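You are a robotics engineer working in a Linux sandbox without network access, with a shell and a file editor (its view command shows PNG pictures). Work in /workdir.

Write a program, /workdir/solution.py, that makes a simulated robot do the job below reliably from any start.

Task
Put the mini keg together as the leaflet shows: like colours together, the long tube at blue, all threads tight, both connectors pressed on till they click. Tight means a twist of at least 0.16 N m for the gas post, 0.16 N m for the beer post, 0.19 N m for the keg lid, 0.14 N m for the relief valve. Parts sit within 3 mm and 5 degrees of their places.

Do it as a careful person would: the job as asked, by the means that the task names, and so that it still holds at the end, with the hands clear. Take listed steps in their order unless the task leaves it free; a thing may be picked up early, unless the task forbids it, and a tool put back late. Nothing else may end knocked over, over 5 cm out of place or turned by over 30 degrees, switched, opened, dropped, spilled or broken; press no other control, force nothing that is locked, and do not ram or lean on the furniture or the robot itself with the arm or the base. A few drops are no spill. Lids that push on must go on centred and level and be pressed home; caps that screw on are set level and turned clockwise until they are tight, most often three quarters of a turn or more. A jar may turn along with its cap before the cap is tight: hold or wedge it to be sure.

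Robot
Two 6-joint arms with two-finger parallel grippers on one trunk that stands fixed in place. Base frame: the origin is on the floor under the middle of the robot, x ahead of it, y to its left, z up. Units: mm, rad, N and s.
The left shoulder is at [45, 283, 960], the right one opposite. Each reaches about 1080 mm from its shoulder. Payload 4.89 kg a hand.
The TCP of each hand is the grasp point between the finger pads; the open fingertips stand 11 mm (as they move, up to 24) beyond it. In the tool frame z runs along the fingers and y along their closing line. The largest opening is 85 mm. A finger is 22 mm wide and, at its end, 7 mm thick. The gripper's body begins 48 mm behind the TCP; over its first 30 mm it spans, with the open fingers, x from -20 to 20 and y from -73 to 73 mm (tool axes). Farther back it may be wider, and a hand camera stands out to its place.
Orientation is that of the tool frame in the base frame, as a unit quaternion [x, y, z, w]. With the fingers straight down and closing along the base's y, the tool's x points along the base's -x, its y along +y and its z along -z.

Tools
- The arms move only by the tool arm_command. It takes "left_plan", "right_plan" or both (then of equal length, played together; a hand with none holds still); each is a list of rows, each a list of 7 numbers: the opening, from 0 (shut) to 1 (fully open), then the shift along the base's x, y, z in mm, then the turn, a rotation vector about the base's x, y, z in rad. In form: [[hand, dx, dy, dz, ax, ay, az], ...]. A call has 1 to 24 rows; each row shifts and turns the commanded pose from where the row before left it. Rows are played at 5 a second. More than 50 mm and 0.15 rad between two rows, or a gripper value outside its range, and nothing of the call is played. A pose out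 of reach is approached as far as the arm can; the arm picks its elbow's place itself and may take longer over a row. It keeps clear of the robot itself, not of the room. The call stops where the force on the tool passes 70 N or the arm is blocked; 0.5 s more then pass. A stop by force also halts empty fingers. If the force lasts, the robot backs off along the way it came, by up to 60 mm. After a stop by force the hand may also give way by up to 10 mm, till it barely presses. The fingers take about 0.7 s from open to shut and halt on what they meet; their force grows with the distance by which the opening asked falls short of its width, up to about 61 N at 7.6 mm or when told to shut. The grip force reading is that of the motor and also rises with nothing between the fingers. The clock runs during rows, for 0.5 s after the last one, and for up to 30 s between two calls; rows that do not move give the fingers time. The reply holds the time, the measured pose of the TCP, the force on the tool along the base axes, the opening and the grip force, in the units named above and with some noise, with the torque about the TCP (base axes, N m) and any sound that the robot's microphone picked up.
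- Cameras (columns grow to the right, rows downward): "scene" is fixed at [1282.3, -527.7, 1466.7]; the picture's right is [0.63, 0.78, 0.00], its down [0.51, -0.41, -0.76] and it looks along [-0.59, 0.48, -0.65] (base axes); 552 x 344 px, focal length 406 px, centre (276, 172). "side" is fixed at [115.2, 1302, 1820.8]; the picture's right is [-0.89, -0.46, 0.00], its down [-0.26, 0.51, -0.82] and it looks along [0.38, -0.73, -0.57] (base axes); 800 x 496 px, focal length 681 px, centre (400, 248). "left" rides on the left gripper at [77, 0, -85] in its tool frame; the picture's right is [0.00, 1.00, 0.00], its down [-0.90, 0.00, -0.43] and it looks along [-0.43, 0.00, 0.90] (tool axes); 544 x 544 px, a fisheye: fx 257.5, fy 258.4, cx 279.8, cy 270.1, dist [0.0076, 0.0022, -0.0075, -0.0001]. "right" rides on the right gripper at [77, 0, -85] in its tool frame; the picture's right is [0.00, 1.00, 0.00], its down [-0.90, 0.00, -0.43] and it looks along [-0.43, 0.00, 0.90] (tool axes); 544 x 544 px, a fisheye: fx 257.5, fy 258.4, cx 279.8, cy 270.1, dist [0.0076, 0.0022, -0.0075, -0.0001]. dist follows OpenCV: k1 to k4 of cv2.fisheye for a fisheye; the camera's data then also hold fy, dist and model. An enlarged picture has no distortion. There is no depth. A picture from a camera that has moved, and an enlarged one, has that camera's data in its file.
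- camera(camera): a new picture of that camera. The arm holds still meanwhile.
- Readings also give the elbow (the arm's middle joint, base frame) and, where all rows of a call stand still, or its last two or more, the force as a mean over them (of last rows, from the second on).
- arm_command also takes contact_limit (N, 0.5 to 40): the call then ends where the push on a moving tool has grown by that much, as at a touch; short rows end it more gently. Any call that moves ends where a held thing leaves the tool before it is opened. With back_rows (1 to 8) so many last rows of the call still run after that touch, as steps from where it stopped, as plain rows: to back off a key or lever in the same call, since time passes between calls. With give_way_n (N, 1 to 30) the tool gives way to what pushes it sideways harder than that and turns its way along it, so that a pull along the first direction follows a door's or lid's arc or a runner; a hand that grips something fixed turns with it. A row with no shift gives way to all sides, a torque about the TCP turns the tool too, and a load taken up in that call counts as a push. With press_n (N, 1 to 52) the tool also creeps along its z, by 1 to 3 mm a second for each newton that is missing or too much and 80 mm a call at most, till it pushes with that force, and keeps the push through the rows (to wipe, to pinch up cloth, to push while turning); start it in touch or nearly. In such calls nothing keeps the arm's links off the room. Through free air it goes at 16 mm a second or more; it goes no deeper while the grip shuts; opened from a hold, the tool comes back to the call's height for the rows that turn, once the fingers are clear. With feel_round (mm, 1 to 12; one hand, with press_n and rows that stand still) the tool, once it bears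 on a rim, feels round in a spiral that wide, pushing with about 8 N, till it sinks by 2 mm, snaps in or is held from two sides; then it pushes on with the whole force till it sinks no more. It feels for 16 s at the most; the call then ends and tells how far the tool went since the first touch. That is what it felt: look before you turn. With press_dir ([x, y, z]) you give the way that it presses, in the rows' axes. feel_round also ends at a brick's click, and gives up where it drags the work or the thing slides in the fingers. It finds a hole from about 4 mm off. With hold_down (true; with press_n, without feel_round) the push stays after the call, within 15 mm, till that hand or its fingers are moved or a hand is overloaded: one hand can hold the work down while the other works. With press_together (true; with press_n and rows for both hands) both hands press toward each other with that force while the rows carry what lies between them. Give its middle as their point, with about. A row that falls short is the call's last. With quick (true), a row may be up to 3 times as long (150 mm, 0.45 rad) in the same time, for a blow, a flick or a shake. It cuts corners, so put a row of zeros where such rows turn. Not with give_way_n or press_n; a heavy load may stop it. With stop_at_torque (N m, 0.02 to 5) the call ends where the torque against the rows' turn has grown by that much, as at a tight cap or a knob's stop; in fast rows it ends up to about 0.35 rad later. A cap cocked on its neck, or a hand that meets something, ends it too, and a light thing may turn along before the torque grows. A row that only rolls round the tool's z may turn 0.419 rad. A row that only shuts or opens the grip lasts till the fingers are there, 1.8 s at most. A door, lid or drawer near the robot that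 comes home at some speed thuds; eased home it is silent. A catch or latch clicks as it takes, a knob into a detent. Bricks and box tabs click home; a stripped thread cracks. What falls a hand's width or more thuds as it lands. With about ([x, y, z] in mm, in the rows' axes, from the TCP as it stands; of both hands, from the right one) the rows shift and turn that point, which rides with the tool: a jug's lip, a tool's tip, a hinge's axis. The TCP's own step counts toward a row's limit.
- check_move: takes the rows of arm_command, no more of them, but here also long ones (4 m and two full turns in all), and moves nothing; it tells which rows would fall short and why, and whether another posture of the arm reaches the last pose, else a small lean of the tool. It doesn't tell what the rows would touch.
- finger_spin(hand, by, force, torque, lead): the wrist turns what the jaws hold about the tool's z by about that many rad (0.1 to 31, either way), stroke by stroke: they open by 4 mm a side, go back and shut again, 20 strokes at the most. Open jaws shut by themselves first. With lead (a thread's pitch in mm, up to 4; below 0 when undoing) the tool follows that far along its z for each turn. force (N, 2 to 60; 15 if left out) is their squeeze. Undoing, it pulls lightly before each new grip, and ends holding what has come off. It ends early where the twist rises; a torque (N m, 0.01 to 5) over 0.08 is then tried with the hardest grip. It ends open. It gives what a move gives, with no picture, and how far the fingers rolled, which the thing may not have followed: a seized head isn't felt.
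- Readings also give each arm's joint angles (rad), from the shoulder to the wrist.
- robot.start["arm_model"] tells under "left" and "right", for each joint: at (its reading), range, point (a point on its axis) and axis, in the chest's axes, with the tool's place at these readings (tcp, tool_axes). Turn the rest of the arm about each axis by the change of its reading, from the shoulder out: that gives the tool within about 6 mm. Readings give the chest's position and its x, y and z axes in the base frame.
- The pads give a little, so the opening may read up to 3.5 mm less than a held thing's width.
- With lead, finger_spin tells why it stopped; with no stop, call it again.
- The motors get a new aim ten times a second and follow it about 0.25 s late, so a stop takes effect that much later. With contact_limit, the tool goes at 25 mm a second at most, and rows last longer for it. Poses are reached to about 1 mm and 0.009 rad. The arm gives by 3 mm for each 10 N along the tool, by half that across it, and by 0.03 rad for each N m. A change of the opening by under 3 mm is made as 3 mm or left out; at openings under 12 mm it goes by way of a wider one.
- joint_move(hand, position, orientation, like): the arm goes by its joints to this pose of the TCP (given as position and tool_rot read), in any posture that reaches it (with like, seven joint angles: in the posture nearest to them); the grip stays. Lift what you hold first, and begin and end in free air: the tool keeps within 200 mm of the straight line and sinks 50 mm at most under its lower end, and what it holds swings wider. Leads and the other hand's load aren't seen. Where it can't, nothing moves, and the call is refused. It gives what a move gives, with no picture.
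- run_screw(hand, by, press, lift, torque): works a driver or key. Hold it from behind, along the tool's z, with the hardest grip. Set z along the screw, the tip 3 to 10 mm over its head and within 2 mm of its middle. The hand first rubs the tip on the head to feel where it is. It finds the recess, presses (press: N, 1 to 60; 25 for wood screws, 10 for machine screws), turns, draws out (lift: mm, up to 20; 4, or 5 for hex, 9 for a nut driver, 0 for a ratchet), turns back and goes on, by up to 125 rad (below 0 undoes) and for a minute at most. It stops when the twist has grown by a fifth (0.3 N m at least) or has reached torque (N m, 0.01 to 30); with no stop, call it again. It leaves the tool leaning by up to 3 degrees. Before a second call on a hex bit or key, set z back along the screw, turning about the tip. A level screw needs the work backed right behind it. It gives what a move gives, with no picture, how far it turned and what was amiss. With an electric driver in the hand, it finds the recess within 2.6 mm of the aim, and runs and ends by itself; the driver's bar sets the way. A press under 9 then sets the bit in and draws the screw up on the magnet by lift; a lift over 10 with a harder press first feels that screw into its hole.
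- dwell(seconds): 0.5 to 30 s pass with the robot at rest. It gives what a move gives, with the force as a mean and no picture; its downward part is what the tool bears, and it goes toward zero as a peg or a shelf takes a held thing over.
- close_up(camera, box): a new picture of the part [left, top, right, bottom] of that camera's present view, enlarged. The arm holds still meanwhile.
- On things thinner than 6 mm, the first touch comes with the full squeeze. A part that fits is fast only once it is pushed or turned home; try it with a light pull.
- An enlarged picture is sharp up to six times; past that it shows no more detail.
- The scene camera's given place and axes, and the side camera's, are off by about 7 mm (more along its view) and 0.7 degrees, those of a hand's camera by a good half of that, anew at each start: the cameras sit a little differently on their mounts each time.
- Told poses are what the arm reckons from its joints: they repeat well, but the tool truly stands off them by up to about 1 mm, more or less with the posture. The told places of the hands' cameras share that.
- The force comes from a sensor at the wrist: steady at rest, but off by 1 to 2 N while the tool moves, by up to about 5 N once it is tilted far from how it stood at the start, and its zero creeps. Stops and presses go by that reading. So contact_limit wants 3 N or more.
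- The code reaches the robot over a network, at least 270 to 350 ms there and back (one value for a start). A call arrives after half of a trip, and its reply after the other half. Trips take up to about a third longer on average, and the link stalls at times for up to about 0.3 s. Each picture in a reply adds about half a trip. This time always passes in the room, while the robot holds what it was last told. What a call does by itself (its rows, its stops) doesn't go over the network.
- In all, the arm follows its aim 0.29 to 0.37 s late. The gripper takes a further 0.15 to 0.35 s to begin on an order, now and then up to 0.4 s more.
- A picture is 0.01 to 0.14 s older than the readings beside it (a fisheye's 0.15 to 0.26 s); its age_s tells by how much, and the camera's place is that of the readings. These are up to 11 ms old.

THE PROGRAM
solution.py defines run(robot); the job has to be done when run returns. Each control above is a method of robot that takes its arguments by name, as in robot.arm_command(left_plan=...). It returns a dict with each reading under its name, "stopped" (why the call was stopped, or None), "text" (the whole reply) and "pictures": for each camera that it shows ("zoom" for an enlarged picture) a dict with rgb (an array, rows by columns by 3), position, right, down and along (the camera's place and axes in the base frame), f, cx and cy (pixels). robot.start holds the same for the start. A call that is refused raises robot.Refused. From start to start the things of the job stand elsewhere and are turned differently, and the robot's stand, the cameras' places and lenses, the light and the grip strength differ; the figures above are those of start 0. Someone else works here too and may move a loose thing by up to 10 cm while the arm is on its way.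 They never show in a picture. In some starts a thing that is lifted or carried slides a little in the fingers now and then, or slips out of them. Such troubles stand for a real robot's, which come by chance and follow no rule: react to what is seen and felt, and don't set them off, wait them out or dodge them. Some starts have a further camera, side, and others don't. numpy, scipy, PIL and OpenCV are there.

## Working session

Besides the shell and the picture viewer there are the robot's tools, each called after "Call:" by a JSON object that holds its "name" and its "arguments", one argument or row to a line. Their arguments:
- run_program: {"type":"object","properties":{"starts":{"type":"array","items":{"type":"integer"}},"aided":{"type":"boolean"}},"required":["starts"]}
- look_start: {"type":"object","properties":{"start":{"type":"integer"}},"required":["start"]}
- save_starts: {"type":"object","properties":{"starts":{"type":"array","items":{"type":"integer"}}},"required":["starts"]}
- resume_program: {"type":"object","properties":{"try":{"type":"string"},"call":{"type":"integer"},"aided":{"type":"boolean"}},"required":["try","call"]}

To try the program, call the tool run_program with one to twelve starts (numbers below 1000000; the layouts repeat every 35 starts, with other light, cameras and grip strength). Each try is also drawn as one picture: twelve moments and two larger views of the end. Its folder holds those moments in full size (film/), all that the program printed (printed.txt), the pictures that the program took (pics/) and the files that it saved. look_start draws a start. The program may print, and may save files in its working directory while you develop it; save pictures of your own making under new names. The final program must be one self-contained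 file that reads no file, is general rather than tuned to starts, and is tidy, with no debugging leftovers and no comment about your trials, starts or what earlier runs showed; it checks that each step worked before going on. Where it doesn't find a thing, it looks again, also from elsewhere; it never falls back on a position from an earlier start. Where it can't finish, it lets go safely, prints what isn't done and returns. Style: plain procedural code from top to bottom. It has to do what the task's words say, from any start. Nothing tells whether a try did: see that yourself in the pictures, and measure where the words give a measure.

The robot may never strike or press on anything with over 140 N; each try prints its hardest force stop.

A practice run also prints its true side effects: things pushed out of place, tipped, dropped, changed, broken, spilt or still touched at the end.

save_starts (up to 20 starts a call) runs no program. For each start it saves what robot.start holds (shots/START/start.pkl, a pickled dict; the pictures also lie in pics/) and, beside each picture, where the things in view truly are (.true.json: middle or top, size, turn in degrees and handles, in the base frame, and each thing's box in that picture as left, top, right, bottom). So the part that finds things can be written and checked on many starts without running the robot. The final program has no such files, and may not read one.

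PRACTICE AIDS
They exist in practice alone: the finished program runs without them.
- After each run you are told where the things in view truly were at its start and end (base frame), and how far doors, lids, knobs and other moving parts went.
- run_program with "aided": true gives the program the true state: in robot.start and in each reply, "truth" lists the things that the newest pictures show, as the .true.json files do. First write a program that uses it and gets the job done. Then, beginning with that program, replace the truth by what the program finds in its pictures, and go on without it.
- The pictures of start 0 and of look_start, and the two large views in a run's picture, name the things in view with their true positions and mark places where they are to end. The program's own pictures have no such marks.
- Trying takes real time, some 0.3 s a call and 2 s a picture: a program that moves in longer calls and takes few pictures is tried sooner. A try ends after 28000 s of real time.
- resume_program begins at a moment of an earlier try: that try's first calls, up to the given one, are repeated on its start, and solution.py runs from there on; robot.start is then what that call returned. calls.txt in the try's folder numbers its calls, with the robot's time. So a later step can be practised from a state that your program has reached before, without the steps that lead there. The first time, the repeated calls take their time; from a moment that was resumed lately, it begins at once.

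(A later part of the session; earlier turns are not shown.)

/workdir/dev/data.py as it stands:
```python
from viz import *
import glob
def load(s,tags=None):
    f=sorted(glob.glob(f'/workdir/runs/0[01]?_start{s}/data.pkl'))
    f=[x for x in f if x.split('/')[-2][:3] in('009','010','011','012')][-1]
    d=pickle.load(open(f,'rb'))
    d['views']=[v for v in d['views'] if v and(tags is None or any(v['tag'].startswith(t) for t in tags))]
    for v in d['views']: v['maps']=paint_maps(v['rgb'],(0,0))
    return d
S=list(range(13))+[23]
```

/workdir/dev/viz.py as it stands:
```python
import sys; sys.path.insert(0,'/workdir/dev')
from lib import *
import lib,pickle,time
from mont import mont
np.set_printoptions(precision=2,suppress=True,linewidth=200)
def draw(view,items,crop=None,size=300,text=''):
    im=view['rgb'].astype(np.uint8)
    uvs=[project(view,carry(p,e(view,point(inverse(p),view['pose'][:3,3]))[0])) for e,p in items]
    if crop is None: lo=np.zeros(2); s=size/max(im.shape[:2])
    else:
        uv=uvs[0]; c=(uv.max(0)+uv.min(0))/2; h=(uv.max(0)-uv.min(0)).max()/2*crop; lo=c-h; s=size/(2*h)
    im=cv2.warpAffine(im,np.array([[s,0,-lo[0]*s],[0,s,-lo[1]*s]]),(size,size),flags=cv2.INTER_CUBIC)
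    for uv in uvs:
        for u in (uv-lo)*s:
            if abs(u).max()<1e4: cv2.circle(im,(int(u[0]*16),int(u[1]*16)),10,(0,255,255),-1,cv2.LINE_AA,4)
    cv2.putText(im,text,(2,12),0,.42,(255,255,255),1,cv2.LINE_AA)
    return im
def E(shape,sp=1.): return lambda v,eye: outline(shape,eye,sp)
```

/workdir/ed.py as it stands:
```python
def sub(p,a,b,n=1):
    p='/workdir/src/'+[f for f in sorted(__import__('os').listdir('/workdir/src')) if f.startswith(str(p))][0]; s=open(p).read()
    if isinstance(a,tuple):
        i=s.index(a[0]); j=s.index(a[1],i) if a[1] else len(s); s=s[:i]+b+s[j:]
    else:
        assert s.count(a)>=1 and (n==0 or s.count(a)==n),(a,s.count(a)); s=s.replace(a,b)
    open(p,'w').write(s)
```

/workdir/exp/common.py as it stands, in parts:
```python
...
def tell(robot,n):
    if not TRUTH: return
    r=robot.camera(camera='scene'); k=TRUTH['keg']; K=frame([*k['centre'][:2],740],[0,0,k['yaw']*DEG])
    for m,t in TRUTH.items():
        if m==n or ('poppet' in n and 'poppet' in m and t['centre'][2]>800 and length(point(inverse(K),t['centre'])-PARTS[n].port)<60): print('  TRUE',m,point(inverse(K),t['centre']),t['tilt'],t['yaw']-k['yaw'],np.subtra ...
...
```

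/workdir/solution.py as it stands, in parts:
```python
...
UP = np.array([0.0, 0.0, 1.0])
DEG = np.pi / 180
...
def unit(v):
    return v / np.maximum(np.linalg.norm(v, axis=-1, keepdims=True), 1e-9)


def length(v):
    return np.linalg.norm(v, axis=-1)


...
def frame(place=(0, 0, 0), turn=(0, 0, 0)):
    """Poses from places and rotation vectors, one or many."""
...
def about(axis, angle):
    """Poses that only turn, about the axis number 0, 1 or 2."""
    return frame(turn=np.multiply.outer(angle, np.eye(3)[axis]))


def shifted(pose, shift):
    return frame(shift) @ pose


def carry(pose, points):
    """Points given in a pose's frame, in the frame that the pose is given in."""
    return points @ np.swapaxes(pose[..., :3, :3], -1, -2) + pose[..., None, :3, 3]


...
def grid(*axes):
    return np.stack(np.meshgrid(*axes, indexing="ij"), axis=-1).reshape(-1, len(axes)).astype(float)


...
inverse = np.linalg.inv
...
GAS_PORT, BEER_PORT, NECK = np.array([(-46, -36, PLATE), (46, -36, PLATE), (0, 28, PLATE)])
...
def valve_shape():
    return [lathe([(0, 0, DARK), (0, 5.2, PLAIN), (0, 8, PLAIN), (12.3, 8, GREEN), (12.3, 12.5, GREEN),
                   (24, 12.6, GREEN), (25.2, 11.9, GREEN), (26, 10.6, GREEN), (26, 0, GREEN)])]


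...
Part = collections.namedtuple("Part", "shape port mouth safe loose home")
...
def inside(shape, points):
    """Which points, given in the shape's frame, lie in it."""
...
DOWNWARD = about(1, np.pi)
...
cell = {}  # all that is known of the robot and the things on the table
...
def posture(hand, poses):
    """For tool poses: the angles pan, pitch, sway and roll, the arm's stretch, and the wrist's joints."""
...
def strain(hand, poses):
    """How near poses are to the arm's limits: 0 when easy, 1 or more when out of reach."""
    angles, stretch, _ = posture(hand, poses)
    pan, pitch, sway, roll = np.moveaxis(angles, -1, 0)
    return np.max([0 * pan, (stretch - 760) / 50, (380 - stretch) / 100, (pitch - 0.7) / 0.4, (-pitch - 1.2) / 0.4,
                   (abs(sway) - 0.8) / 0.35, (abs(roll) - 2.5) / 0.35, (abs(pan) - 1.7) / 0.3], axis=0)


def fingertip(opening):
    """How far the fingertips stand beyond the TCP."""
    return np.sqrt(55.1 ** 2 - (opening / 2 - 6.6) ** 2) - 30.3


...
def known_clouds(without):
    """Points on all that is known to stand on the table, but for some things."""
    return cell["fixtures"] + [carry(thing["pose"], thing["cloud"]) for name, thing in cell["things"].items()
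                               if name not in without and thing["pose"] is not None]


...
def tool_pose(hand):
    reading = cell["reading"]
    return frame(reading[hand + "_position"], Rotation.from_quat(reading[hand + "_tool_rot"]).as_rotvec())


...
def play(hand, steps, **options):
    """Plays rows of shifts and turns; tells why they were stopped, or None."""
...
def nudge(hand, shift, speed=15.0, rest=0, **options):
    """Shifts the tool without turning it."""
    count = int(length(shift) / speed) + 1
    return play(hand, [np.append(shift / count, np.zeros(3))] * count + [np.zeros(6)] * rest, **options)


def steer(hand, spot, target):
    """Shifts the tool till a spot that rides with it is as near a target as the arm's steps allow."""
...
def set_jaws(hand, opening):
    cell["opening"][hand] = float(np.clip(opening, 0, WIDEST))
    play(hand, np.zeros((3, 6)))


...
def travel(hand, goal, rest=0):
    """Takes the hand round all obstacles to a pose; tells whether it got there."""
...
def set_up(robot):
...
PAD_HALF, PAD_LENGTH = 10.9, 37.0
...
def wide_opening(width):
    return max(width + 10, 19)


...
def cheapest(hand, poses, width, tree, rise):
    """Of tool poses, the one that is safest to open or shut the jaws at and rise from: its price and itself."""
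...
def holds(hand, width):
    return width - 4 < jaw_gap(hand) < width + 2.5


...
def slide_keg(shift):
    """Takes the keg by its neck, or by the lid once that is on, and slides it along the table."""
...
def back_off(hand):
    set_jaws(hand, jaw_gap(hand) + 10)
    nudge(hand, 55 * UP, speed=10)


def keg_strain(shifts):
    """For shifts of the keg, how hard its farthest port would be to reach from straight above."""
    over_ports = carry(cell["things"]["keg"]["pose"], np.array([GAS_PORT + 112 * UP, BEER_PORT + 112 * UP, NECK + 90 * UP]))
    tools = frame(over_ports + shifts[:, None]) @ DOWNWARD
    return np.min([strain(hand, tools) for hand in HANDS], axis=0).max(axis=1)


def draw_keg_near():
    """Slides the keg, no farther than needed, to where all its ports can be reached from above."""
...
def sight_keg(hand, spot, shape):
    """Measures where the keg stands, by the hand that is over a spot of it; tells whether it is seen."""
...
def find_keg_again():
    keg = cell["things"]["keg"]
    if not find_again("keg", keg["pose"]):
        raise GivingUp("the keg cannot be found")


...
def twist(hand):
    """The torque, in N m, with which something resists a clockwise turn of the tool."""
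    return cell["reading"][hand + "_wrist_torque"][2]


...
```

```bash
cd /workdir && cat src/4_find.py
```

```text
# ---------------------------------------------------------------- finding the boards and the leaflet

LEAFLET_SIZE = np.array([195.0, 420.0, 265.0])
PLAN_STEP = 6


def floor_plan(xs, ys, height):
    return grid(xs, ys, [height]).reshape(len(xs), len(ys), 3)


def table_map(views):
    """A plan of the table's top, and how far any picture shows each spot as wood, and as pale."""
    plan = floor_plan(np.arange(0, 1400, PLAN_STEP), np.arange(-1200, 1200, PLAN_STEP), TABLE + BOARD_SIZE[2])
    wood, pale = np.zeros((2,) + plan.shape[:2], np.float32)
    for view in views:
        colours = sample(cv2.GaussianBlur(view["rgb"], (0, 0), 0.8), project(view, plan))
        warm, yellow = np.moveaxis(hues(colours) - np.float32(view["cast"]), -1, 0)
        wood = np.maximum(wood, ramp(warm, 0.1, 0.17) * ramp(yellow, 0.18, 0.28) * (colours[..., 0] > 70))
        pale = np.maximum(pale, ramp(warm, 0.09, 0.04) * ramp(yellow - warm, 0.02, 0.1) * (colours[..., 1] > 110))
    return plan, wood, pale


def find_oblongs(plan, within, around, size):
    """Poses of oblongs that have one look within them and another round them, best first."""
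    cells = floor_plan(*[np.arange(-48, 49) * PLAN_STEP] * 2, 0)
    turns = circle(72)[:36]
    scores = []
    for turn in turns:
        depth = depth_in(about(2, turn), size, cells)
        inner, outer = depth > 0, (depth < -5) & (depth > -40)
        scores.append(cv2.filter2D(np.float32(within), -1, inner / inner.sum())
                      * cv2.filter2D(np.float32(around), -1, outer / outer.sum()))
    scores = np.array(scores)
    while scores.max() > 0.35:
        turn, row, column = np.unravel_index(scores.argmax(), scores.shape)
        yield frame(plan[row, column], turns[turn] * UP)
        scores[:, length(plan - plan[row, column]) < 300] = 0


def guess_boards(views):
    """Rough poses of the two boards, or of fewer."""
    plan, wood, pale = table_map(views)
    boards = list(itertools.islice(find_oblongs(plan, pale * (1 - wood), wood, BOARD_SIZE), 5))
    return [board for board in boards if length(board[:3, 3] - boards[0][:3, 3]) < 900][:2]


def work_frame():
    """The pose midway between the boards, with x pointing away from the robot."""
    first, second = (board[:3, 3] for board in cell["boards"])
    ahead = np.cross(first - second, UP)
    ahead *= np.sign(dot(ahead, first))
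    return frame((first + second) / 2, np.arctan2(ahead[1], ahead[0]) * UP)


def facing_away(pose):
    return pose @ about(2, np.pi * (dot(pose[:3, 0], work_frame()[:3, 0]) < 0))


def board_edges(view, eye, count=40):
    corners = np.array([(1, 1, 0), (-1, 1, 0), (-1, -1, 0), (1, -1, 0)]) * BOARD_SIZE / 2
    return straight_edges(np.stack([corners, np.roll(corners, -1, axis=0)], axis=1), eye, count, (MINT, PLAIN))


def colour_cast(views, board):
    """How a camera shifts the hues, by the look of a board."""
    spots = carry(board, grid(np.arange(-100, 101, 5), np.arange(-50, 51, 5), [0]))
    colours = np.concatenate([sample(view["rgb"], project(view, spots)[None])[0] for view in views])
    colours = colours[(colours.min(axis=1) > 60) & (colours.max(axis=1) < 250)]
    return np.median(hues(colours), axis=0) - (-0.08, 0.16) if len(colours) > 20 else np.zeros(2)


def boss(radius, height, pose=np.eye(4)):
    return lathe([(0, radius, MINT), (height, radius, MINT), (height, 0, MINT)], pose)


def boss_poses(board):
    """Where a board's holders stand: the tube's on the side away from the keg, then the poppet's."""
    outward = np.sign(dot(board[:3, 1], board[:3, 3] - work_frame()[:3, 3]))
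    return board @ frame([(90, 40 * outward, 0), (90, -40 * outward, 0)])


def boss_clouds(board):
    for_tube, for_poppet = boss_poses(board)
    return skin([boss(11.5, 18, for_tube), boss(8.5, 8, for_poppet)], 2)[0]


def surroundings_cloud():
    """Points on a bank at either end of the work area, beyond which other furniture may stand."""
    profile = np.array([(570, z) for z in range(0, 120, 12)] + [(y, 120 + max(y - 750, 0)) for y in range(570, 950, 12)])
    return carry(work_frame(), np.array([(x, side * y, z) for x in range(-500, 500, 15) for side in (-1, 1) for y, z in profile]))


def leaflet_cloud(views):
    """Points on the leaflet, which leans back behind the keg; on a broad wall there if it is not made out."""
    plan, wood, pale = table_map(views)
    local = carry(inverse(work_frame()), plan)
    behind = (local[..., 0] > 120) & (length(local) < 650) & (ground(plan, 10) == TABLE)
    before = 2 * np.maximum(wood, ground(plan, 10) > TABLE) * ramp(local[..., 0], 500, 200)
    stand = next(find_oblongs(plan, (1 - wood) * behind, before, LEAFLET_SIZE), None)
    half = 400 if stand is None else LEAFLET_SIZE[1] / 2 + 10
    stand = work_frame() @ frame((300, 0, 0)) if stand is None else facing_away(stand)
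    panel = grid([-LEAFLET_SIZE[0] / 2], np.arange(-half, half + 1, 8), np.arange(-8, LEAFLET_SIZE[2], 8))
    return carry(stand, panel + np.outer(panel[:, 2], (0.5, 0, 0)))


# ---------------------------------------------------------------- finding the parts

def stances(name):
    """The ways in which a thing may rest: rows of its lean, its roll and the paint that gives it away."""
    paint = RED if name.startswith("gas") else BLUE
    return {"keg": [(0, 0, RED), (0, 0, BLUE)],
            "tube": [(0, 0, DARK), (87, 0, METAL), (180, 0, METAL)],
            "poppet": [(tilt, 0, METAL) for tilt in (0, 60, 90, 180)],
            "post": [(tilt, 0, paint) for tilt in (0, 90, 110)],
            "lid": [(0, 0, METAL)],
            "valve": [(tilt, 0, GREEN) for tilt in (0, 90, 180)],
            "connector": [(0, 0, paint), (180, 0, paint)] + [(tilt, roll, paint) for tilt in (85, 105) for roll in (-20, 200)],
            }[cell["things"][name]["kind"]]


def search_maps(view, name):
    """Paint maps in which all that is not table or board counts as metal, and known things are blanked."""
    maps = view["maps"] / np.float32(255)
    light = cv2.GaussianBlur(view["rgb"][..., 1].astype(np.float32), (0, 0), 0.8) + 12
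    board = np.zeros(light.shape, np.uint8)
    for pose in cell["boards"]:
        blot(board, view, carry(pose, grid(np.linspace(-128, 128, 65), np.linspace(-78, 78, 40), (0, -7))), 3, 1)
    window = int(70 * view["focal"][0] / (view["pose"][2, 3] - TABLE))
    bare = ndimage.grey_closing(light * board, window) + 1
    maps[METAL] = np.where(board, np.maximum((1 - maps[MINT]) * (light < 255), 0.7 * ramp(light / bare, 0.9, 0.7)), maps.sum(axis=0).clip(0, 1))
    unknown = view["free"].copy()
    rims = np.concatenate([carry(pose, board_edges(view, UP, 200)[0]) for pose in cell["boards"]])
    blot(maps[METAL], view, np.concatenate([rims, rims - BOARD_SIZE[2] * UP]), 1.3, 0.25)
    for cloud in known_clouds([name])[1:]:
        blot(unknown, view, cloud, 2 if len(cloud) < 1500 else 6, 0)
    return maps * unknown


def guesses(view, maps, name, near, radius):
    """Poses in which a thing's paints fall on the right colours of one picture, with scores."""
    thing = cell["things"][name]
    points, normals, paints = thing["marks"]
    eye, scale = view["pose"][:3, 3], pixels_per_mm(view, near)
    size = length(points.std(axis=0))
    keen = np.stack([cv2.GaussianBlur(layer, (0, 0), 0.06 * size * scale)
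                     - cv2.blur(layer, (int(4 * size * scale),) * 2) for layer in maps[:METAL + 1]])
    found = []
    for tilt, roll, key in stances(name):
        stance = about(1, tilt * DEG) @ about(2, roll * DEG)
        telling = points[(paints == key) & (normals @ stance[2, :3] > -0.1) & ~hidden(thing["shape"], points, 1e4 * stance[2, :3])]
        anchor, extent = telling.mean(axis=0), length((telling @ stance[:2, :3].T).std(axis=0))
        turns = circle(1 if tilt % 180 == 0 and len(thing["shape"]) == 1 else 36)
        poses = about(2, turns) @ stance @ frame(-anchor)
        height = -carry(poses[0], thing["cloud"])[:, 2].min()
        blobs = ndimage.uniform_filter(ndimage.uniform_filter(keen[key], extent * scale), extent * scale)
        rows, columns = np.nonzero((blobs == ndimage.maximum_filter(blobs, 1.5 * extent * scale)) & (blobs > 0.05))
        for peak in np.argsort(-blobs[rows, columns])[:10]:
            ray = view["pose"][:3, :3] @ np.append(((columns[peak], rows[peak]) - view["centre"]) / view["focal"], 1)
            spot = eye + ray * (TABLE + 5 + height - eye[2]) / ray[2]
            spot = eye + ray * (ground(spot) + height - eye[2]) / ray[2]
            if length((spot - near)[:2]) > radius or abs(point(inverse(work_frame()), spot)[1]) > 560:
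                continue
            shifts = grid(*[np.linspace(-0.3, 0.3, 5) * extent] * 2, [0])
            trials = frame(spot + shifts)[:, None] @ poses
            facing = np.maximum(normals @ np.swapaxes(poses[:, :3, :3], 1, 2) @ unit(-ray), 0)
            pixels = np.clip(project(view, carry(trials, points)) + 0.5, 0, np.array(keen.shape[:0:-1]) - 1).astype(int)
            scores = (keen[paints, pixels[..., 1], pixels[..., 0]] * facing).sum(axis=-1) / facing.sum(axis=-1)
            for _ in range(min(len(turns), 2)):
                shift, turn = np.unravel_index(scores.argmax(), scores.shape)
                found.append((scores[shift, turn], trials[shift, turn]))
                scores[:, abs(wrap(turns - turns[turn])) < 1.2] = -1
    return found


def paint_match(views, maps, thing, pose):
    """How well a thing's paints agree with pictures, from 0 to 1."""
    points, normals, paints = thing["marks"]
    values, weights = [], []
    for view, layers in zip(views, maps):
        eye = point(inverse(pose), view["pose"][:3, 3])
        pixels = project(view, carry(pose, points))[None]
        values.append(np.choose(paints, [sample(layer, pixels)[0] for layer in layers]))
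        shows = ~hidden(thing["shape"], points, eye) * sample(view["free"], pixels)[0]
        weights.append(np.maximum(dot(normals, unit(eye - points)), 0) * shows)
    return np.sum(np.multiply(values, weights)) / (np.sum(weights) + 2)


def best_roll(views, maps, shape, pose):
    """A connector's pose, turned about its axis till its barb lies on metal beside its body."""
    rolls = pose @ about(2, circle(24))
    barb = carry(rolls, skin(shape[1:], 3)[0])
    scores = np.zeros(len(rolls))
    for view, layers in zip(views, maps):
        metal = layers[METAL].copy()
        blot(metal, view, carry(pose, skin(shape[:1], 2)[0]), 2, 0.4)
        scores += sample(metal, project(view, barb)).mean(axis=1)
        scores += [2 * find_edges(view, shape_edges(shape[1:], 1.5), roll, 2, 0)[3].sum() / 100 for roll in rolls]
    return rolls[scores.argmax()]


def shape_edges(shape, spacing):
    return lambda view, eye: outline(shape, eye, spacing)


def settle(views, name, pose, reaches):
    """Fits a resting thing to pictures, from a pose near its true one."""
    thing = cell["things"][name]
    middle = thing["cloud"].mean(axis=0)
    stands = abs(pose[2, 2]) > 0.999 and name != "lid"
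    spread = (6, 6, 1, 0.003, 0.003, 0.2) if stands else (5, 5, 5, 0.2, 0.2, 0.4)
    spacing = max(1.0, 0.06 * length(thing["cloud"].std(axis=0)[:2]))
    return fit(views, shape_edges(thing["shape"], spacing), pose, middle, np.array(spread), reaches)


def ground_gap(name, pose):
    cloud = carry(pose, cell["things"][name]["cloud"])
    return np.min(cloud[:, 2] - ground(cloud, -2.5))


def weigh(views, maps, name, pose):
    """Fits a guess to the pictures; gives its score and its pose."""
    thing = cell["things"][name]
    pose, match = settle(views, name, pose, (8, 4, 2) if name in ("keg", "lid") else (4, 2))
    return match * paint_match(views, maps, thing, pose) * ramp(abs(ground_gap(name, pose)), 12, 3), pose


def variations(views, maps, name, pose):
    """Other poses to try for a thing that seems to lie at one."""
    thing = cell["things"][name]
    if name.endswith("connector"):
        return [best_roll(views, maps, thing["shape"], pose)]
    if name == "lid":
        return frame(pose[:3, 3] + revolve(circle(6), 9, 0))
    if thing["kind"] not in ("poppet", "tube") or abs(pose[2, 2]) > 0.9:
        return []
    middle = thing["cloud"].mean(axis=0)
    centre = point(pose, middle)
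    level = frame((*centre[:2], ground(centre) + 5), np.arctan2(pose[1, 2], pose[0, 2]) * UP)
    changes = grid((-5, 0, 5), (-0.2, 0.2, np.pi - 0.2, np.pi + 0.2))
    return level @ frame(np.outer(changes[:, 0], (1, 0, 0))) @ about(2, changes[:, 1]) @ about(1, np.pi / 2) @ frame(-middle)


def apart(name, found):
    """Of scored poses, the best one at each place, best first."""
    middle = cell["things"][name]["cloud"].mean(axis=0)
    kept = []
    for score, pose in sorted(found, key=lambda candidate: -candidate[0]):
        if all(length(point(pose, middle) - point(other, middle)) > 20 for _, other in kept):
            kept.append((score, pose))
    return kept


def search(views, name, near, radius):
    """The poses near a point at which pictures may show a thing, with scores, best first."""
    maps = [search_maps(view, name) for view in views]
    poses = [] if cell["things"][name]["pose"] is None else [cell["things"][name]["pose"]]
    for view, layers in zip(views, maps):
        poses += [pose for _, pose in sorted(guesses(view, layers, name, near, radius), key=lambda guess: -guess[0])[:8]]
    found = apart(name, [weigh(views, maps, name, pose) for pose in poses])
    for _, pose in found[:3]:
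        found += [weigh(views, maps, name, other) for other in variations(views, maps, name, pose)]
    return apart(name, found)


def heart(name, pose):
    """The point of a thing to aim a camera at."""
    top = cell["things"][name]["shape"][0]["z"].max()
    return point(pose, (top if name == "keg" else max(top / 2, top - 30)) * UP)


def inspect(name, pose):
    """Looks closely, from two sides, where a thing should be; keeps its pose if it is there."""
    thing = cell["things"][name]
    radius = {"keg": 85, "long tube": 60}.get(name, 50)
    for _ in range(2):
        target, views = heart(name, pose), []
        for _ in range(2):
            views += look_with_any_hand(target, 200, radius, views)
        thing["pose"] = pose
        found = search(views, name, target, 1.3 * radius) if len(views) == 2 else []
        thing["pose"] = None
        if not found or found[0][0] < 0.07:
            return False
        pose, match = settle(views, name, found[0][1], (1.5, 0.7))
        print("  inspect", name, [round(f[0], 2) for f in found[:3]], round(match, 2), heart(name, pose), round(ground_gap(name, pose), 1))  # DEBUG
        if length(heart(name, pose) - target) < 0.6 * radius:
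            if found[0][0] + match > 0.38:
                thing["pose"] = shifted(pose, -np.clip(ground_gap(name, pose), -3, 3) * (name != "keg") * UP)
            break
    return thing["pose"] is not None


def look_with_any_hand(target, distance, radius, others=(), slant=20 * DEG):
    """A list of one view of a point, or of none."""
    near = nearest_hand(target)
    for hand in [cell["holder"]] if cell["held"] else [near, OTHER[near]]:
        view = look(hand, target, distance, radius, others, slant)
        if view:
            return [view]
    return []


def survey(centre, spacing):
    """Wide views of the table round a point."""
    views = []
    for corner in np.array([(-0.8, -1, 0), (-0.8, 1, 0), (1, 1, 0), (1, -1, 0)]):
        views += look_with_any_hand(centre + spacing * work_frame()[:3, :3] @ corner, 340, 165, slant=12 * DEG)
    return views


def find_in(views, name, near, radius):
    """Checks the likeliest places at which wide views show a thing."""
    found = search(views, name, near, radius) if views else []
    cell["things"][name]["pose"] = None
    return any(inspect(name, pose) for score, pose in found[:4] if score > 0.03)


def find_again(name, pose):
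    """Finds a thing where it was last, else near there, else anywhere on the table."""
    return inspect(name, pose) or find_near(name, heart(name, pose))


def find_near(name, near):
    views = look_with_any_hand(near, 340, 165, slant=12 * DEG)
    return find_in(views + look_with_any_hand(near, 340, 165, views), name, near, 200) or find_anywhere(name, near)


def find_anywhere(name, near):
    centres = sorted(carry(work_frame(), grid([0], (-340, 0, 340), [0])), key=lambda centre: length(centre - near))
    return any(find_in(survey(centre, 115), name, centre, 330) for centre in centres)


def find_boards():
    """Finds the two boards in the first pictures, else in further ones; gives those pictures."""
    views = [make_view(picture, camera_pose(picture)) for picture in cell["robot"].start["pictures"].values()]
    cell["boards"] = guess_boards(views)
    for hand, swing in itertools.product(HANDS, (0, 0.7)):
        if len(cell["boards"]) == 2:
            break
        lookout = frame(shoulder(hand), swing * SIDE[hand] * UP) @ frame((480, 0, 220)) @ DOWNWARD @ about(1, -0.3)
        if travel(hand, lookout, rest=2):
            for camera in (hand, "scene"):
                picture = cell["robot"].camera(camera=camera)["pictures"][camera]
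                views.append(make_view(picture, camera_pose(picture)))
            cell["boards"] = guess_boards(views)
    return views


def find_everything():
    """Finds boards, leaflet, keg and parts; tells whether the work can begin."""
    first_views = find_boards()
    if len(cell["boards"]) < 2:
        return False
    cell["fixtures"] = [surroundings_cloud(), leaflet_cloud([]), carry(work_frame(), grid(*[np.arange(-200, 201, 20)] * 2, [150]))]
    surveys = []
    for number, board in enumerate(cell["boards"]):
        views = survey(board[:3, 3], 95)
        for hand in {view["hand"] for view in views}:
            cell["cast"][hand] = colour_cast([view for view in views if view["hand"] == hand], board)
        for view in views:
            view.update(cast=cell["cast"][view["hand"]], maps=paint_maps(view["rgb"], cell["cast"][view["hand"]]))
        spread = np.array([20, 20, 1e-3, 1e-5, 1e-5, 0.1])
        cell["boards"][number] = facing_away(fit(views, board_edges, board, np.zeros(3), spread, (30, 20, 10, 5, 2.5, 1.5))[0])
        surveys.append(views)
    cell["fixtures"][1:] = [boss_clouds(board) for board in cell["boards"]] + [leaflet_cloud(first_views + sum(surveys, []))]

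    middle = point(work_frame(), PLATE * UP)
    if not (find_in(look_with_any_hand(middle, 340, 170), "keg", middle, 300) or find_anywhere("keg", middle)):
        return False
    blue = [sum(search_maps(view, None)[BLUE].mean() for view in views) for views in surveys]
    gas_side, beer_side = np.argsort(blue)
    holder = boss_poses(cell["boards"][beer_side])[0]
    cell["fixtures"].append(carry(holder, skin([boss(11.5, 35)], 2)[0]))
    inspect("long tube", holder)
    for side, names in ((beer_side, ("beer connector", "beer post", "valve", "beer poppet")),
                        (gas_side, ("gas connector", "gas post", "lid", "short tube", "gas poppet"))):
        for name in names:
            find_in(surveys[side], name, cell["boards"][side][:3, 3], 290)
    for name in reversed(PARTS):
        if cell["things"][name]["pose"] is None:
            find_anywhere(name, middle)
    return True
```

```bash
cd /workdir && cat dev/fake.py; cat dev/col.py | head -40; ls dev; cat ed.py; cat build.sh
```

```text
# smoke test: python3 dev/fake.py RUN/cellNNNN.pkl  (ideal arm, perception stubbed)
import sys,os,pickle,copy; sys.path.insert(0,'/workdir'); os.makedirs('/tmp/fk',exist_ok=True); os.chdir('/tmp/fk')
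import solution as S, numpy as np
from scipy.spatial.transform import Rotation as R
saved=pickle.load(open('/workdir/runs/'+sys.argv[1],'rb'))
class Fake:
    class Refused(Exception): pass
    def __init__(s):
        s.start=pickle.load(open('/workdir/shots/0/start.pkl','rb')); s.r={k:v for k,v in s.start.items() if k!='pictures'}; s.r.update(stopped=None,text='',heard='click'); s.t=0
    def arm_command(s,**a):
        for h in S.HANDS:
            rows=a.get(h+'_plan') or []; assert len(rows)<=24
            for r in rows:
                r=np.array(r); assert np.linalg.norm(r[1:4])<=50 and np.linalg.norm(r[4:])<=.15,r
                s.r[h+'_position']=list(s.r[h+'_position']+r[1:4]); s.r[h+'_tool_rot']=list((R.from_rotvec(r[4:])*R.from_quat(s.r[h+'_tool_rot'])).as_quat())
                w=r[0]*85; near=[x for x in (50,7.7,9.4,17,27.4,57.8,25.2,16,31,25) if abs(max(x-9,0)-w)<.01]; s.r[h+'_gripper_width']=near[0] if near else w
                s.t=(s.t+.1) if abs(r[6]+S.DEG)<1e-6 else 0 if r[1:4].any() else s.t; s.r[h+'_wrist_torque']=[0,0,s.t]
            s.r['time_s']+=len(rows)*.2+.45
        return dict(s.r)
    def finger_spin(s,**a): return dict(s.r,stopped='it turns too hard',**{'fingers rolled':18})
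    def dwell(s,**a): return dict(s.r)
    def camera(s,camera): return {'pictures':{camera:s.start['pictures'][camera]}}
    def close_up(s,camera,box):
        p=S.tool_pose(camera)@S.CAMERA_MOUNT
        return {'pictures':{'zoom':dict(rgb=np.full((64,64,3),99,np.uint8),position=p[:3,3],right=p[:3,0],down=p[:3,1],along=p[:3,2],f=99,cx=32,cy=32)}}
def find_everything():
    S.cell.update(boards=saved['boards'],fixtures=saved['fixtures'])
    for n,t in saved['things'].items(): S.cell['things'][n]['pose']=t['pose']
    return True
def find_again(n,p,*a): S.cell['things'][n]['pose']=p; return True
S.fit=lambda views,edges,pose,*a,**k:([edges(v,np.array([100.,50,200])) for v in views[:1]] and pose,.35)
S.calibrate=lambda h:True; S.find_everything=find_everything; S.find_again=find_again; S.still_there=lambda *a:True
_r=S.route
def route(h,g):
    c=_r(h,g); t=S.obstacles(h)
    if c is None: print("NO ROUTE",h,S.tool_pose(h)[:3,3],S.posture(h,S.tool_pose(h))[0],S.strain(h,S.tool_pose(h)),g[:3,3],S.posture(h,g)[0],S.strain(h,g),S.clearance(h,np.stack([S.tool_pose(h),g]),S.jaw_gap(h),t),S.jaw_gap(h))
    return c
S.route=route
_s=S.screw_down
def see(n,tr,_o=S.see_on_seat): return _o(n,tr[:1])
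S.see_on_seat=see
S.keep=S.tell=S.save_cell=lambda *a:None
np.set_printoptions(precision=2,suppress=True,linewidth=200)
if hasattr(S,'TRUTH'):
    S.TRUTH['keg']={'centre':[float(x) for x in sys.argv[2:4]] or [0,0]}; S.main(S.Spy(Fake()))
else: S.run(Fake())
print('sim time',S.cell['reading']['time_s'])
from viz import *
import json,glob
def truth(s):
    d={}
    for f in sorted(glob.glob(f'/workdir/shots/{s%35}/pics/*.true.json')):
        for t in json.load(open(f))['things']: d[(t['name'],tuple(t['centre']))]=t
    return list(d.values())
if __name__=='__main__':
  A=[]
  for s in range(35):
    d=pickle.load(open(f'shots/{s}/start.pkl','rb')); T=truth(s); k=[t for t in T if t['name']=='mini keg'][0]
    for n,c in d['pictures'].items():
        v=make_view(c,camera_pose(c)); B=[t for t in T if 'board' in t['name'] and {'left':'gas','right':'beer'}.get(n,'') in t['name']]
        if not B: continue
        g=grid(np.arange(-50,51,5),np.arange(-50,51,5),[0])
        b=np.concatenate([g+[*t['centre'][:2],749] for t in B]); w=np.concatenate([carry(frame([*t['centre'][:2],740],[0,0,t['yaw']*DEG]),grid([-120,-110,-100,100,110,120],np.arange(-80,100,5),[0])) for t in B])
        r=[]
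        for P in(b,w):
            x=sample(v['rgb'],project(v,P)[None])[0]+12; r+=[np.median(np.log(x[:,0]/x[:,1])),np.median(np.log(x[:,1]/x[:,2])),np.median(x[:,1])]
        A.append(r+[n in('left','right')])
  A=np.array(A); A=np.c_[A,A[:,3:5]-A[:,:2]]
  for k in(0,1): print(np.percentile(A[A[:,6]==k],[0,3,25,50,75,97,100],axis=0))
  R=[]
  for s in range(35):
    T=truth(s); k=np.array([t for t in T if t['name']=='mini keg'][0]['centre']); a=about(2,45*DEG*(s in(23,31)))
    for t in T:
        if 'size' in t and t['name'] not in('sponge','pastry ball','mini keg'): R.append(['board' in t['name'],*(a[:3,:3]@(t['centre']-k))[:2]])
  R=np.array(R); R[:,2]=abs(R[:,2]); 
  for k in(0,1): print(R[R[:,0]==k].min(0),R[R[:,0]==k].max(0),length(R[R[:,0]==k,1:]).min())
X.pkl
b1.py
b2.py
b3.py
ba.py
ba2.py
base.py
boards.pkl
col.py
data.py
dims.py
dims2.py
dims3.py
f1.py
f2.py
f3.py
f4.py
fake.py
fing.py
fing2.py
fs.py
geo.pkl
geo.py
kin.py
lib.py
mont.py
ortho.py
p0.py
p1.py
poses.pkl
t1.py
t2.py
t3.py
viz.py
def sub(p,a,b,n=1):
    p='/workdir/src/'+[f for f in sorted(__import__('os').listdir('/workdir/src')) if f.startswith(str(p))][0]; s=open(p).read()
    if isinstance(a,tuple):
        i=s.index(a[0]); j=s.index(a[1],i) if a[1] else len(s); s=s[:i]+b+s[j:]
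    else:
        assert s.count(a)>=1 and (n==0 or s.count(a)==n),(a,s.count(a)); s=s.replace(a,b)
    open(p,'w').write(s)
#!/bin/bash
cd /workdir; cat src/[0-9]_*.py > lib.py; cp lib.py dev/lib.py
if [ -n "$1" ]; then cat lib.py "$@" > solution.py; else cp lib.py solution.py; fi
python3 -c "import ast;ast.parse(open('solution.py').read())"
```

```bash
cd /workdir && grep -n "slide_keg\|drawn\|heard\|draw_keg_near" src/*.py && cat src/2_fit.py && cat dev/p0.py dev/p1.py
```

```text
src/3_robot.py:332:    cell.update(robot=robot, reading=robot.start, boards=[], fixtures=[], things=things, held=None, drawn=np.zeros(3),
src/6_handle.py:133:def slide_keg(shift):
src/6_handle.py:160:            cell["drawn"] += gone
src/6_handle.py:178:def draw_keg_near():
src/6_handle.py:188:        slide_keg(shifts[prices.argmin()])
src/8_fasten.py:97:        clicked = "click" in str(cell["reading"].get("heard"))
src/9_run.py:70:        draw_keg_near()
src/9_run.py:122:        if length(cell["drawn"]) > 30:
src/9_run.py:123:            slide_keg(-cell["drawn"])


# ---------------------------------------------------------------- pictures

def camera_pose(picture):
    pose = frame(picture["position"])
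    pose[:3, :3] = np.stack([picture["right"], picture["down"], picture["along"]], axis=1)
    return pose


def hues(rgb):
    """Warmth (red over green) and yellowness (green over blue), which shade hardly changes."""
    return -np.diff(np.log(rgb.astype(np.float32) + 12), axis=-1)


def paint_maps(rgb, cast):
    """How much each pixel looks like each paint, from 0 to 255."""
    smooth = cv2.GaussianBlur(rgb.astype(np.float32), (0, 0), 0.8)
    warm, yellow = np.moveaxis(hues(smooth) - np.float32(cast), -1, 0)
    light = smooth.max(axis=2)
    maps = np.zeros((7,) + light.shape, np.float32)
    maps[RED] = ramp(warm - yellow, 0.3, 0.6) * ramp(warm, 0.45, 0.7)
    maps[BLUE] = ramp(-warm - yellow, 0.3, 0.6)
    maps[GREEN] = ramp(-warm, 0.2, 0.4) * ramp(yellow, 0.1, 0.3)
    maps[DARK] = ramp(light / np.percentile(light[::4, ::4], 70), 0.5, 0.3)
    maps[MINT] = ramp(warm, 0.08, 0.02) * ramp(warm, -0.3, -0.2) * ramp(yellow - warm, 0.11, 0.18)
    maps[METAL] = ramp(abs(warm + yellow), 0.62, 0.38) * (1 - maps[MINT]) * (1 - maps[GREEN])
    return (255 * maps).astype(np.uint8)


def make_view(picture, pose, cast=(0, 0)):
    rgb = np.ascontiguousarray(picture["rgb"], np.uint8)
    return {"rgb": rgb, "maps": paint_maps(rgb, cast), "cast": cast, "pose": pose, "dist": picture.get("dist"),
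            "focal": np.array([picture["f"], picture.get("fy", picture["f"])]),
            "centre": np.array([picture["cx"], picture["cy"]]) - 0.5, "free": np.ones(rgb.shape[:2], np.uint8)}


def project(view, points):
    local = (points - view["pose"][:3, 3]) @ view["pose"][:3, :3]
    if view["dist"] is None:
        flat = local[..., :2] / np.maximum(local[..., 2:], 1.0)
    else:
        angle = np.arctan2(length(local[..., :2]), local[..., 2])[..., None]
        flat = unit(local[..., :2]) * angle * np.polyval([*view["dist"][::-1], 1], np.minimum(angle, 1.3) ** 2)
    return flat * view["focal"] + view["centre"]


def pixels_per_mm(view, place):
    return view["focal"][0] / length(place - view["pose"][:3, 3])


def blot(image, view, centres, radii, value):
    """Paints balls into an image as a camera without distortion sees them."""
    depths = (centres - view["pose"][:3, 3]) @ view["pose"][:3, 2]
    discs = np.column_stack([project(view, centres), radii * view["focal"][0] / np.maximum(depths, 1)])
    for column, row, radius in np.rint(discs[(depths > 20) & (abs(discs).max(axis=1) < 2000)]).astype(int).tolist():
        cv2.circle(image, (column, row), radius, value, -1)


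def sample(image, pixels):
    """An image's values at a 2D array of pixels; zero outside it."""
    return cv2.remap(image, pixels.astype(np.float32), None, cv2.INTER_LINEAR)


def sample_blurred(image, pixels, blur):
    """Like sample, from a softened image."""
    size = np.array(image.shape[1::-1])
    low = np.clip(pixels.min(axis=(0, 1)) - 3 * blur - 1, 0, size - 2).astype(int)
    high = np.clip(pixels.max(axis=(0, 1)) + 3 * blur + 2, low + 2, size).astype(int)
    patch = image[low[1]:high[1], low[0]:high[0]].astype(np.float32)
    return cv2.remap(cv2.GaussianBlur(patch, (0, 0), blur), (pixels - low).astype(np.float32), None,
                     cv2.INTER_LINEAR, borderMode=cv2.BORDER_REPLICATE)


# ---------------------------------------------------------------- fitting shapes to pictures

def find_edges(view, edges, pose, reach, nudge):
    """Looks across each expected edge for the real one: points, normals, misses in mm, strengths."""
    points, tangents, across, paints = edges(view, point(inverse(pose), view["pose"][:3, 3]))
    if not len(points):
        return points, points[:, :2], points[:, 0], points[:, 0]
    points = carry(pose, points)
    pixels = project(view, points)
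    tangent = unit(project(view, points + 0.1 * tangents @ pose[:3, :3].T) - pixels)
    normal = tangent[:, ::-1] * [1, -1]
    normal *= np.where(dot(project(view, points + 0.1 * across @ pose[:3, :3].T) - pixels, normal) < 0, -1, 1)[:, None]
    scale = pixels_per_mm(view, points.mean(axis=0))
    step = max(reach * scale / 10, 0.5)
    steps = np.arange(-12, 13) * step
    lines = (pixels + nudge * scale)[:, None] + steps[:, None] * normal[:, None]
    colours = sample_blurred(view["rgb"], lines, 0.8 * max(step, 1))
    change = length(colours[:, 3:-1] - colours[:, 1:-3]) / (colours[:, 2:-2].mean(axis=2) + 60) / min(step, 1)
    maps = np.stack([sample(layer, lines) for layer in view["maps"]]) / np.float32(255)
    each = np.arange(len(points))
    gate = np.zeros_like(change)
    known = (paints < METAL) & (paints[:, :1] != paints[:, 1:])
    for side, sign in ((0, 1), (1, -1)):
        layer = np.pad(maps[paints[:, side], each], ((0, 0), (1, 1)), mode="edge")
        gate = np.maximum(gate, known[:, side, None] * ramp(sign * (layer[:, :-6] - layer[:, 6:]), -0.05, 0.4))
    gate[~known.any(axis=1)] = 0.6
    peaks = (change[:, 1:-1] >= change[:, :-2]) & (change[:, 1:-1] >= change[:, 2:])
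    strength = (gate * change / (change + 0.12))[:, 1:-1] * peaks
    best = np.argmax(strength * np.exp(-0.5 * (np.arange(-9, 10) / 7) ** 2), axis=1)
    before, top, after = (change[each, best + k] for k in range(3))
    finer = np.clip(0.5 * (after - before) / np.maximum(2 * top - before - after, 1e-6), -0.5, 0.5)
    seen = sample(view["free"], lines[:, 12:13])[:, 0] > 0
    return points[seen], normal[seen], ((best - 9 + finer) * step / scale)[seen], strength[each, best][seen]


def fit(views, edges, pose, middle, spread, reaches):
    """Moves a pose till its edges lie on those of the pictures; gives it, and how well they do (0 to 1).

    spread tells how far the pose may be off: shifts of its point `middle` and turns, in its own axes.
    Each picture may be nudged a little, as the told places of the cameras are not exact.
    """
    start = pose
    nudges = np.zeros((len(views), 2))
    doubts = [max(0.1, 0.004 * (length(view["pose"][:3, 3] - point(pose, middle)) - 190)) for view in views]
    stiffness = 1 / np.square(np.concatenate([spread, np.repeat(doubts, 2) if len(views) > 1 else (1e-3, 1e-3)]))
    for reach in np.repeat(reaches, 2):
        pivot = point(pose, middle)
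        slopes, misses, weights, matches = [], [], [], []
        for number, view in enumerate(views):
            points, normal, miss, strength = find_edges(view, edges, pose, reach, nudges[number])
            if len(points) < 10:
                continue
            axes = pose[:3, :3].T[:, None]
            motions = np.concatenate([axes + 0 * points, np.cross(axes, points - pivot)])
            scale = pixels_per_mm(view, points.mean(axis=0))
            slope = np.zeros((len(points), len(stiffness)))
            slope[:, :6] = dot(project(view, points + 1e-3 * motions) - project(view, points), normal).T * 1e3 / scale
            slope[:, 6 + 2 * number:8 + 2 * number] = normal
            slopes.append(slope)
            misses.append(miss)
            weights.append(strength ** 2 * 4000 / max(len(points), 60))
            matches.append(strength * np.exp(-0.5 * (miss / max(0.25, 0.8 / scale)) ** 2))
        if not slopes:
            return start, 0.0
        slope, miss, weight = np.concatenate(slopes), np.concatenate(misses), np.concatenate(weights)
        gone = np.concatenate([(pivot - point(start, middle)) @ pose[:3, :3], turn_between(start, pose) @ pose[:3, :3],
                               nudges.ravel()])
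        change = np.zeros(len(stiffness))
        for width in (1, 0.6, 0.4, 0.3, 0.3):
            trust = weight / (1 + ((miss - slope @ change) / (width * reach)) ** 2) ** 2
            change = np.linalg.solve((slope.T * trust) @ slope + np.diag(stiffness),
                                     slope.T @ (trust * miss) - stiffness * gone)
        pose = pose @ frame(middle + change[:3], change[3:6]) @ frame(-middle)
        nudges += change[6:].reshape(-1, 2)
    return pose, float(np.mean(np.concatenate(matches)))
from f1 import *
def one(s):
    d,G,gas=prepare(s); T=d['truth']
    for n in ORDER:
        V=[v for v in d['views'] if T.get(v['tag']) is T[n]]
        F=search(V,n,np.array(T[n]['centre']),100 if n=='keg' else 30); cell['things'][n]['pose']=settle(V,n,F[0][1],(1,.6))[0]
    return s,({n:cell['things'][n]['pose'] for n in ORDER},cell['boards'],cell['fixtures'],{k:v for k,v in d['start'].items()})
if __name__=='__main__':
    import multiprocessing as mp; cv2.setNumThreads(1)
    pickle.dump(dict(mp.Pool(2).map(one,S)),open('poses.pkl','wb'))
from data import *
import types
P=pickle.load(open('poses.pkl','rb'))
def setup(s):
    poses,b,f,st=P[s]; set_up(types.SimpleNamespace(start=st)); cell.update(boards=b,fixtures=f)
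    for h in HANDS: st[h+'_position']=shoulder(h)+(380,20*SIDE[h],150)
    for n in poses: cell['things'][n]['pose']=poses[n]
def mount(n):
    k=cell['things']['keg']; rel=inverse(k['pose'])@seat_pose(n)
    cell['things']['keg']=describe('keg',k['shape']+[dict(b,pose=rel@b['pose']) for b in PARTS[n][0]],k['pose']); cell['things'][n]['pose']=None
def one(s):
    setup(s); out=[]
    for n in PARTS:
        t0=time.time(); r=plan_pick(n)
        if r is None: out.append(f'{n}: NONE')
        else:
            h,tool,g,direct=r; pr=direct_plans(h,n,cell['things'][n]['pose'])
            out.append(f"{n[0]}{n.split()[-1][:3]}:{h[0]}{g['tilt']/DEG:.0f}/{g['width']:.0f} {pr[0][0] if pr else 99:.1f}{'' if direct else ' STAGE'} {time.time()-t0:.0f}s")
        mount(n)
    return f'{s} '+' | '.join(out)
if __name__=='__main__':
    import multiprocessing as mp; cv2.setNumThreads(1)
    for o in mp.Pool(2).imap(one,[int(a) for a in sys.argv[1:]] or S): print(o,flush=True)
```

```bash
cd /workdir && python3 - <<'EOF'
from ed import sub
sub(6,('def slide_keg(shift):','def back_off(hand):'),'''def move_keg(shift):
    """Lifts the keg a little, by its neck or by the lid once that is on, and sets it down elsewhere.

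    The jaws close along the line through the keg's middle, so that it cannot swing between them.
    """
    keg = cell["things"]["keg"]
    width, tips = (57.8, 7) if inside(keg["shape"], NECK + 18 * UP) else (50, 2.7)
    yaws, tilts = (grid((-15, 0, 15, 165, 180, 195), (-15, 0, 15)) * DEG).T
    tools = (keg["pose"] @ frame(NECK + np.outer(tips + PAD_HALF * abs(tilts), UP)) @ about(2, yaws)
             @ DOWNWARD @ about(1, tilts) @ frame(-fingertip(width) * UP))
    beside_neck = carry(keg["pose"], keg["cloud"][length((keg["cloud"] - NECK)[:, :2]) > width / 2 + 1])
    tree = cKDTree(np.concatenate(known_clouds(["keg"]) + [beside_neck]))
    options = [(cheapest(hand, tool[None], width, tree, 55)[0] + abs(np.sin(yaw)) + abs(tilt), tool, hand)
               for hand in HANDS for tool, yaw, tilt in zip(tools, yaws, tilts)
               if strain(hand, shifted(tool, shift + 55 * UP)) < 1]
    price, tool, hand = min(options, key=lambda option: option[0], default=(np.inf, None, None))
    print("  move keg", shift, price, hand)  # DEBUG
    if price == np.inf:
        return
    set_jaws(hand, wide_opening(width))
    if not travel(hand, shifted(tool, 55 * UP), rest=2):
        return
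    tool = inverse(keg["pose"]) @ tool
    if sight_keg(hand, NECK, keg["shape"]) and not nudge(hand, -51 * UP, speed=5, contact_limit=6):
        steer(hand, np.zeros(3), (keg["pose"] @ tool)[:3, 3])
        set_jaws(hand, width - 9)
        if holds(hand, width):
            start = tool_pose(hand)[:3, 3]
            nudge(hand, 9 * UP, speed=3, rest=2)
            nudge(hand, shift, speed=5, contact_limit=10)
            nudge(hand, (start - tool_pose(hand)[:3, 3] - 1.5) * UP, speed=2, contact_limit=12)
            keg["pose"] = shifted(keg["pose"], (tool_pose(hand)[:3, 3] - start) * (1, 1, 0))
    back_off(hand)
    find_keg_again()
    tell(cell["robot"], "keg")  # DEBUG


''')
sub(6,'slide_keg(shifts','move_keg(shifts')
sub(6,'"""Slides the keg, no farther','"""Moves the keg, no farther')
sub(3,' held=None, drawn=np.zeros(3),',' held=None,')
sub(9,'''        if length(cell["drawn"]) > 30:
            slide_keg(-cell["drawn"])''','''        way_back = (keg_place - things["keg"]["pose"][:3, 3]) * (1, 1, 0)
        if length(way_back) > 40:
            move_keg(way_back - 12 * unit(way_back))''')
sub(9,'''    while remaining:
        name, things = remaining[0], cell["things"]
''','''    things = cell["things"]
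    keg_place = things["keg"]["pose"][:3, 3].copy()
    while remaining:
        name = remaining[0]
''')
sub(9,"'sliding the keg back'","'putting the keg back'")
sub(8,'''clicked = "click" in str(cell["reading"].get("heard"))''','''clicked = heard("snap") or heard("click")''')
sub(3,'''def jaw_gap(hand):''','''def heard(sound):
    return any(line.startswith("heard") and sound in line for line in cell["reading"]["text"].splitlines())


def jaw_gap(hand):''')
sub(8,('    idle, degrees, rising = twist(hand), 1, False','    cell["aim"][hand] = tool_pose(hand)\n    back_off(hand)\n    return reached'),'''    idle, degrees, rising = twist(hand), 1, False
    set_jaws(hand, width - 12)
    play(hand, np.zeros((8, 6)), press_n=12, hold_down=True)
    for count in range(50):
        steps = [np.append(np.zeros(3), -DEG * UP)] * degrees + [np.zeros(6)] * 2
        stopped = play(hand, steps, **({"stop_at_torque": 1.5 * tight} if degrees > 1 else {}))
        reached = twist(hand) - idle
        enough = reached > 1.7 * tight
        if (enough and degrees == 0) or posture(hand, tool_pose(hand))[0][3] > 2.7:
            break
        if stopped:
            play(hand, np.zeros((8, 6)), press_n=12, hold_down=True)
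        rising = rising or stopped or reached > tight
        degrees = 0 if enough else 1 if rising or count < 2 else 8
    print("  twist", name, round(reached, 2), count)  # DEBUG
''')
sub(8,'return reached > 1.3 * tight','return reached > 1.4 * tight')
sub(1,'Part(valve_shape(), NECK, 31, 27, 25, 21)','Part(valve_shape(), NECK, 31, 27, 25.7, 21)')
EOF
sed -i "s/text='',heard='click'/text='heard: snap'/" dev/fake.py
./build.sh exp/common.py
cat > dev/k1.py <<'EOF'
import sys,os,pickle,types; sys.path.insert(0,'/workdir/dev'); sys.path.insert(0,'/workdir')
import json,glob, numpy as np
import solution as S
from solution import *
def truth(s):
    d={}
    for f in sorted(glob.glob(f'/workdir/shots/{s%35}/pics/*.true.json')):
        for t in json.load(open(f))['things']: d[t['name']]=t
    return d
class Done(Exception): pass
def sj(h,o): raise Done
S.set_jaws=sj
for s in range(35):
    st=pickle.load(open(f'/workdir/shots/{s}/start.pkl','rb')); set_up(types.SimpleNamespace(start=st)); T=truth(s); k=T['mini keg']
    cell['boards']=[frame([*t['centre'][:2],749],[0,0,(t['yaw']+90)*DEG]) for n,t in T.items() if 'fitting board' in n]
    cell['things']['keg']['pose']=frame([*k['centre'][:2],740],[0,0,k['yaw']*DEG])
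    e=keg_strain(np.zeros((1,3)))[0]
    if e>.9:
        print(s,k['centre'],k['yaw'],round(e,2),end=' ')
        try: draw_keg_near()
        except Done: pass
EOF
export OMP_NUM_THREADS=1 OPENBLAS_NUM_THREADS=1; python3 dev/k1.py
```

```text
0 [779.0, 29.0, 817.0] 40.0 0.93   move keg [-10.  10.   0.] 1.5277776908651828 left
6 [812.0, -16.0, 817.0] -1.0 1.1   move keg [-20. -10.   0.] 1.6145773654878213 left
7 [845.0, 4.0, 817.0] 162.0 2.07   move keg [-70.  20.   0.] 1.52802238121692 left
8 [803.0, 40.0, 817.0] 59.0 1.04   move keg [-20.   0.   0.] 1.543772971577045 left
9 [798.0, -15.0, 817.0] 107.0 0.94   move keg [-10. -10.   0.] 1.535760567788865 left
10 [799.0, 1.0, 817.0] 109.0 1.12   move keg [-20. -10.   0.] 1.5201296205354735 left
11 [852.0, -36.0, 817.0] 149.0 2.21   move keg [-70. -40.   0.] 1.5559921892241892 left
12 [843.0, 53.0, 817.0] -96.0 1.22   move keg [-25.  10.   0.] 2.1488365537688185 left
15 [813.0, 70.0, 817.0] 14.0 1.31   move keg [-30.  15.   0.] 1.5014692536254444 left
21 [779.0, 9.0, 817.0] 150.0 1.05   move keg [-20.   5.   0.] 1.483766347249469 left
30 [808.0, 72.0, 817.0] -7.0 1.14   move keg [-20.  15.   0.] 1.4829050682411922 left
32 [843.0, -5.0, 817.0] 105.0 1.76   move keg [-50. -25.   0.] 1.5793086481775793 left
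```

```bash
cd /workdir && export OMP_NUM_THREADS=1 OPENBLAS_NUM_THREADS=1; ./build.sh exp/common.py && time python3 dev/fake.py 012_start6/cell0086.pkl 2>&1 | grep -E "DONE|Stopped|Trace|Error|NO ROUTE|FAILED|sim time|move keg|put together|twist|pressed" | cut -c1-160
```

```text
  move keg [-20.  -5.   0.] 1.614921372026665 left
DONE short tube
DONE long tube
DONE gas poppet
DONE beer poppet
  twist gas post 0.3 3
DONE gas post
  twist beer post 0.3 3
DONE beer post
  twist lid 0.4 4
DONE lid
  twist valve 0.3 3
DONE valve
  pressed 15 True
DONE gas connector
  pressed 15 True
DONE beer connector
The keg is put together.
sim time 693.1000000000013
real	0m42.693s
user	0m42.009s
sys	0m0.160s
```

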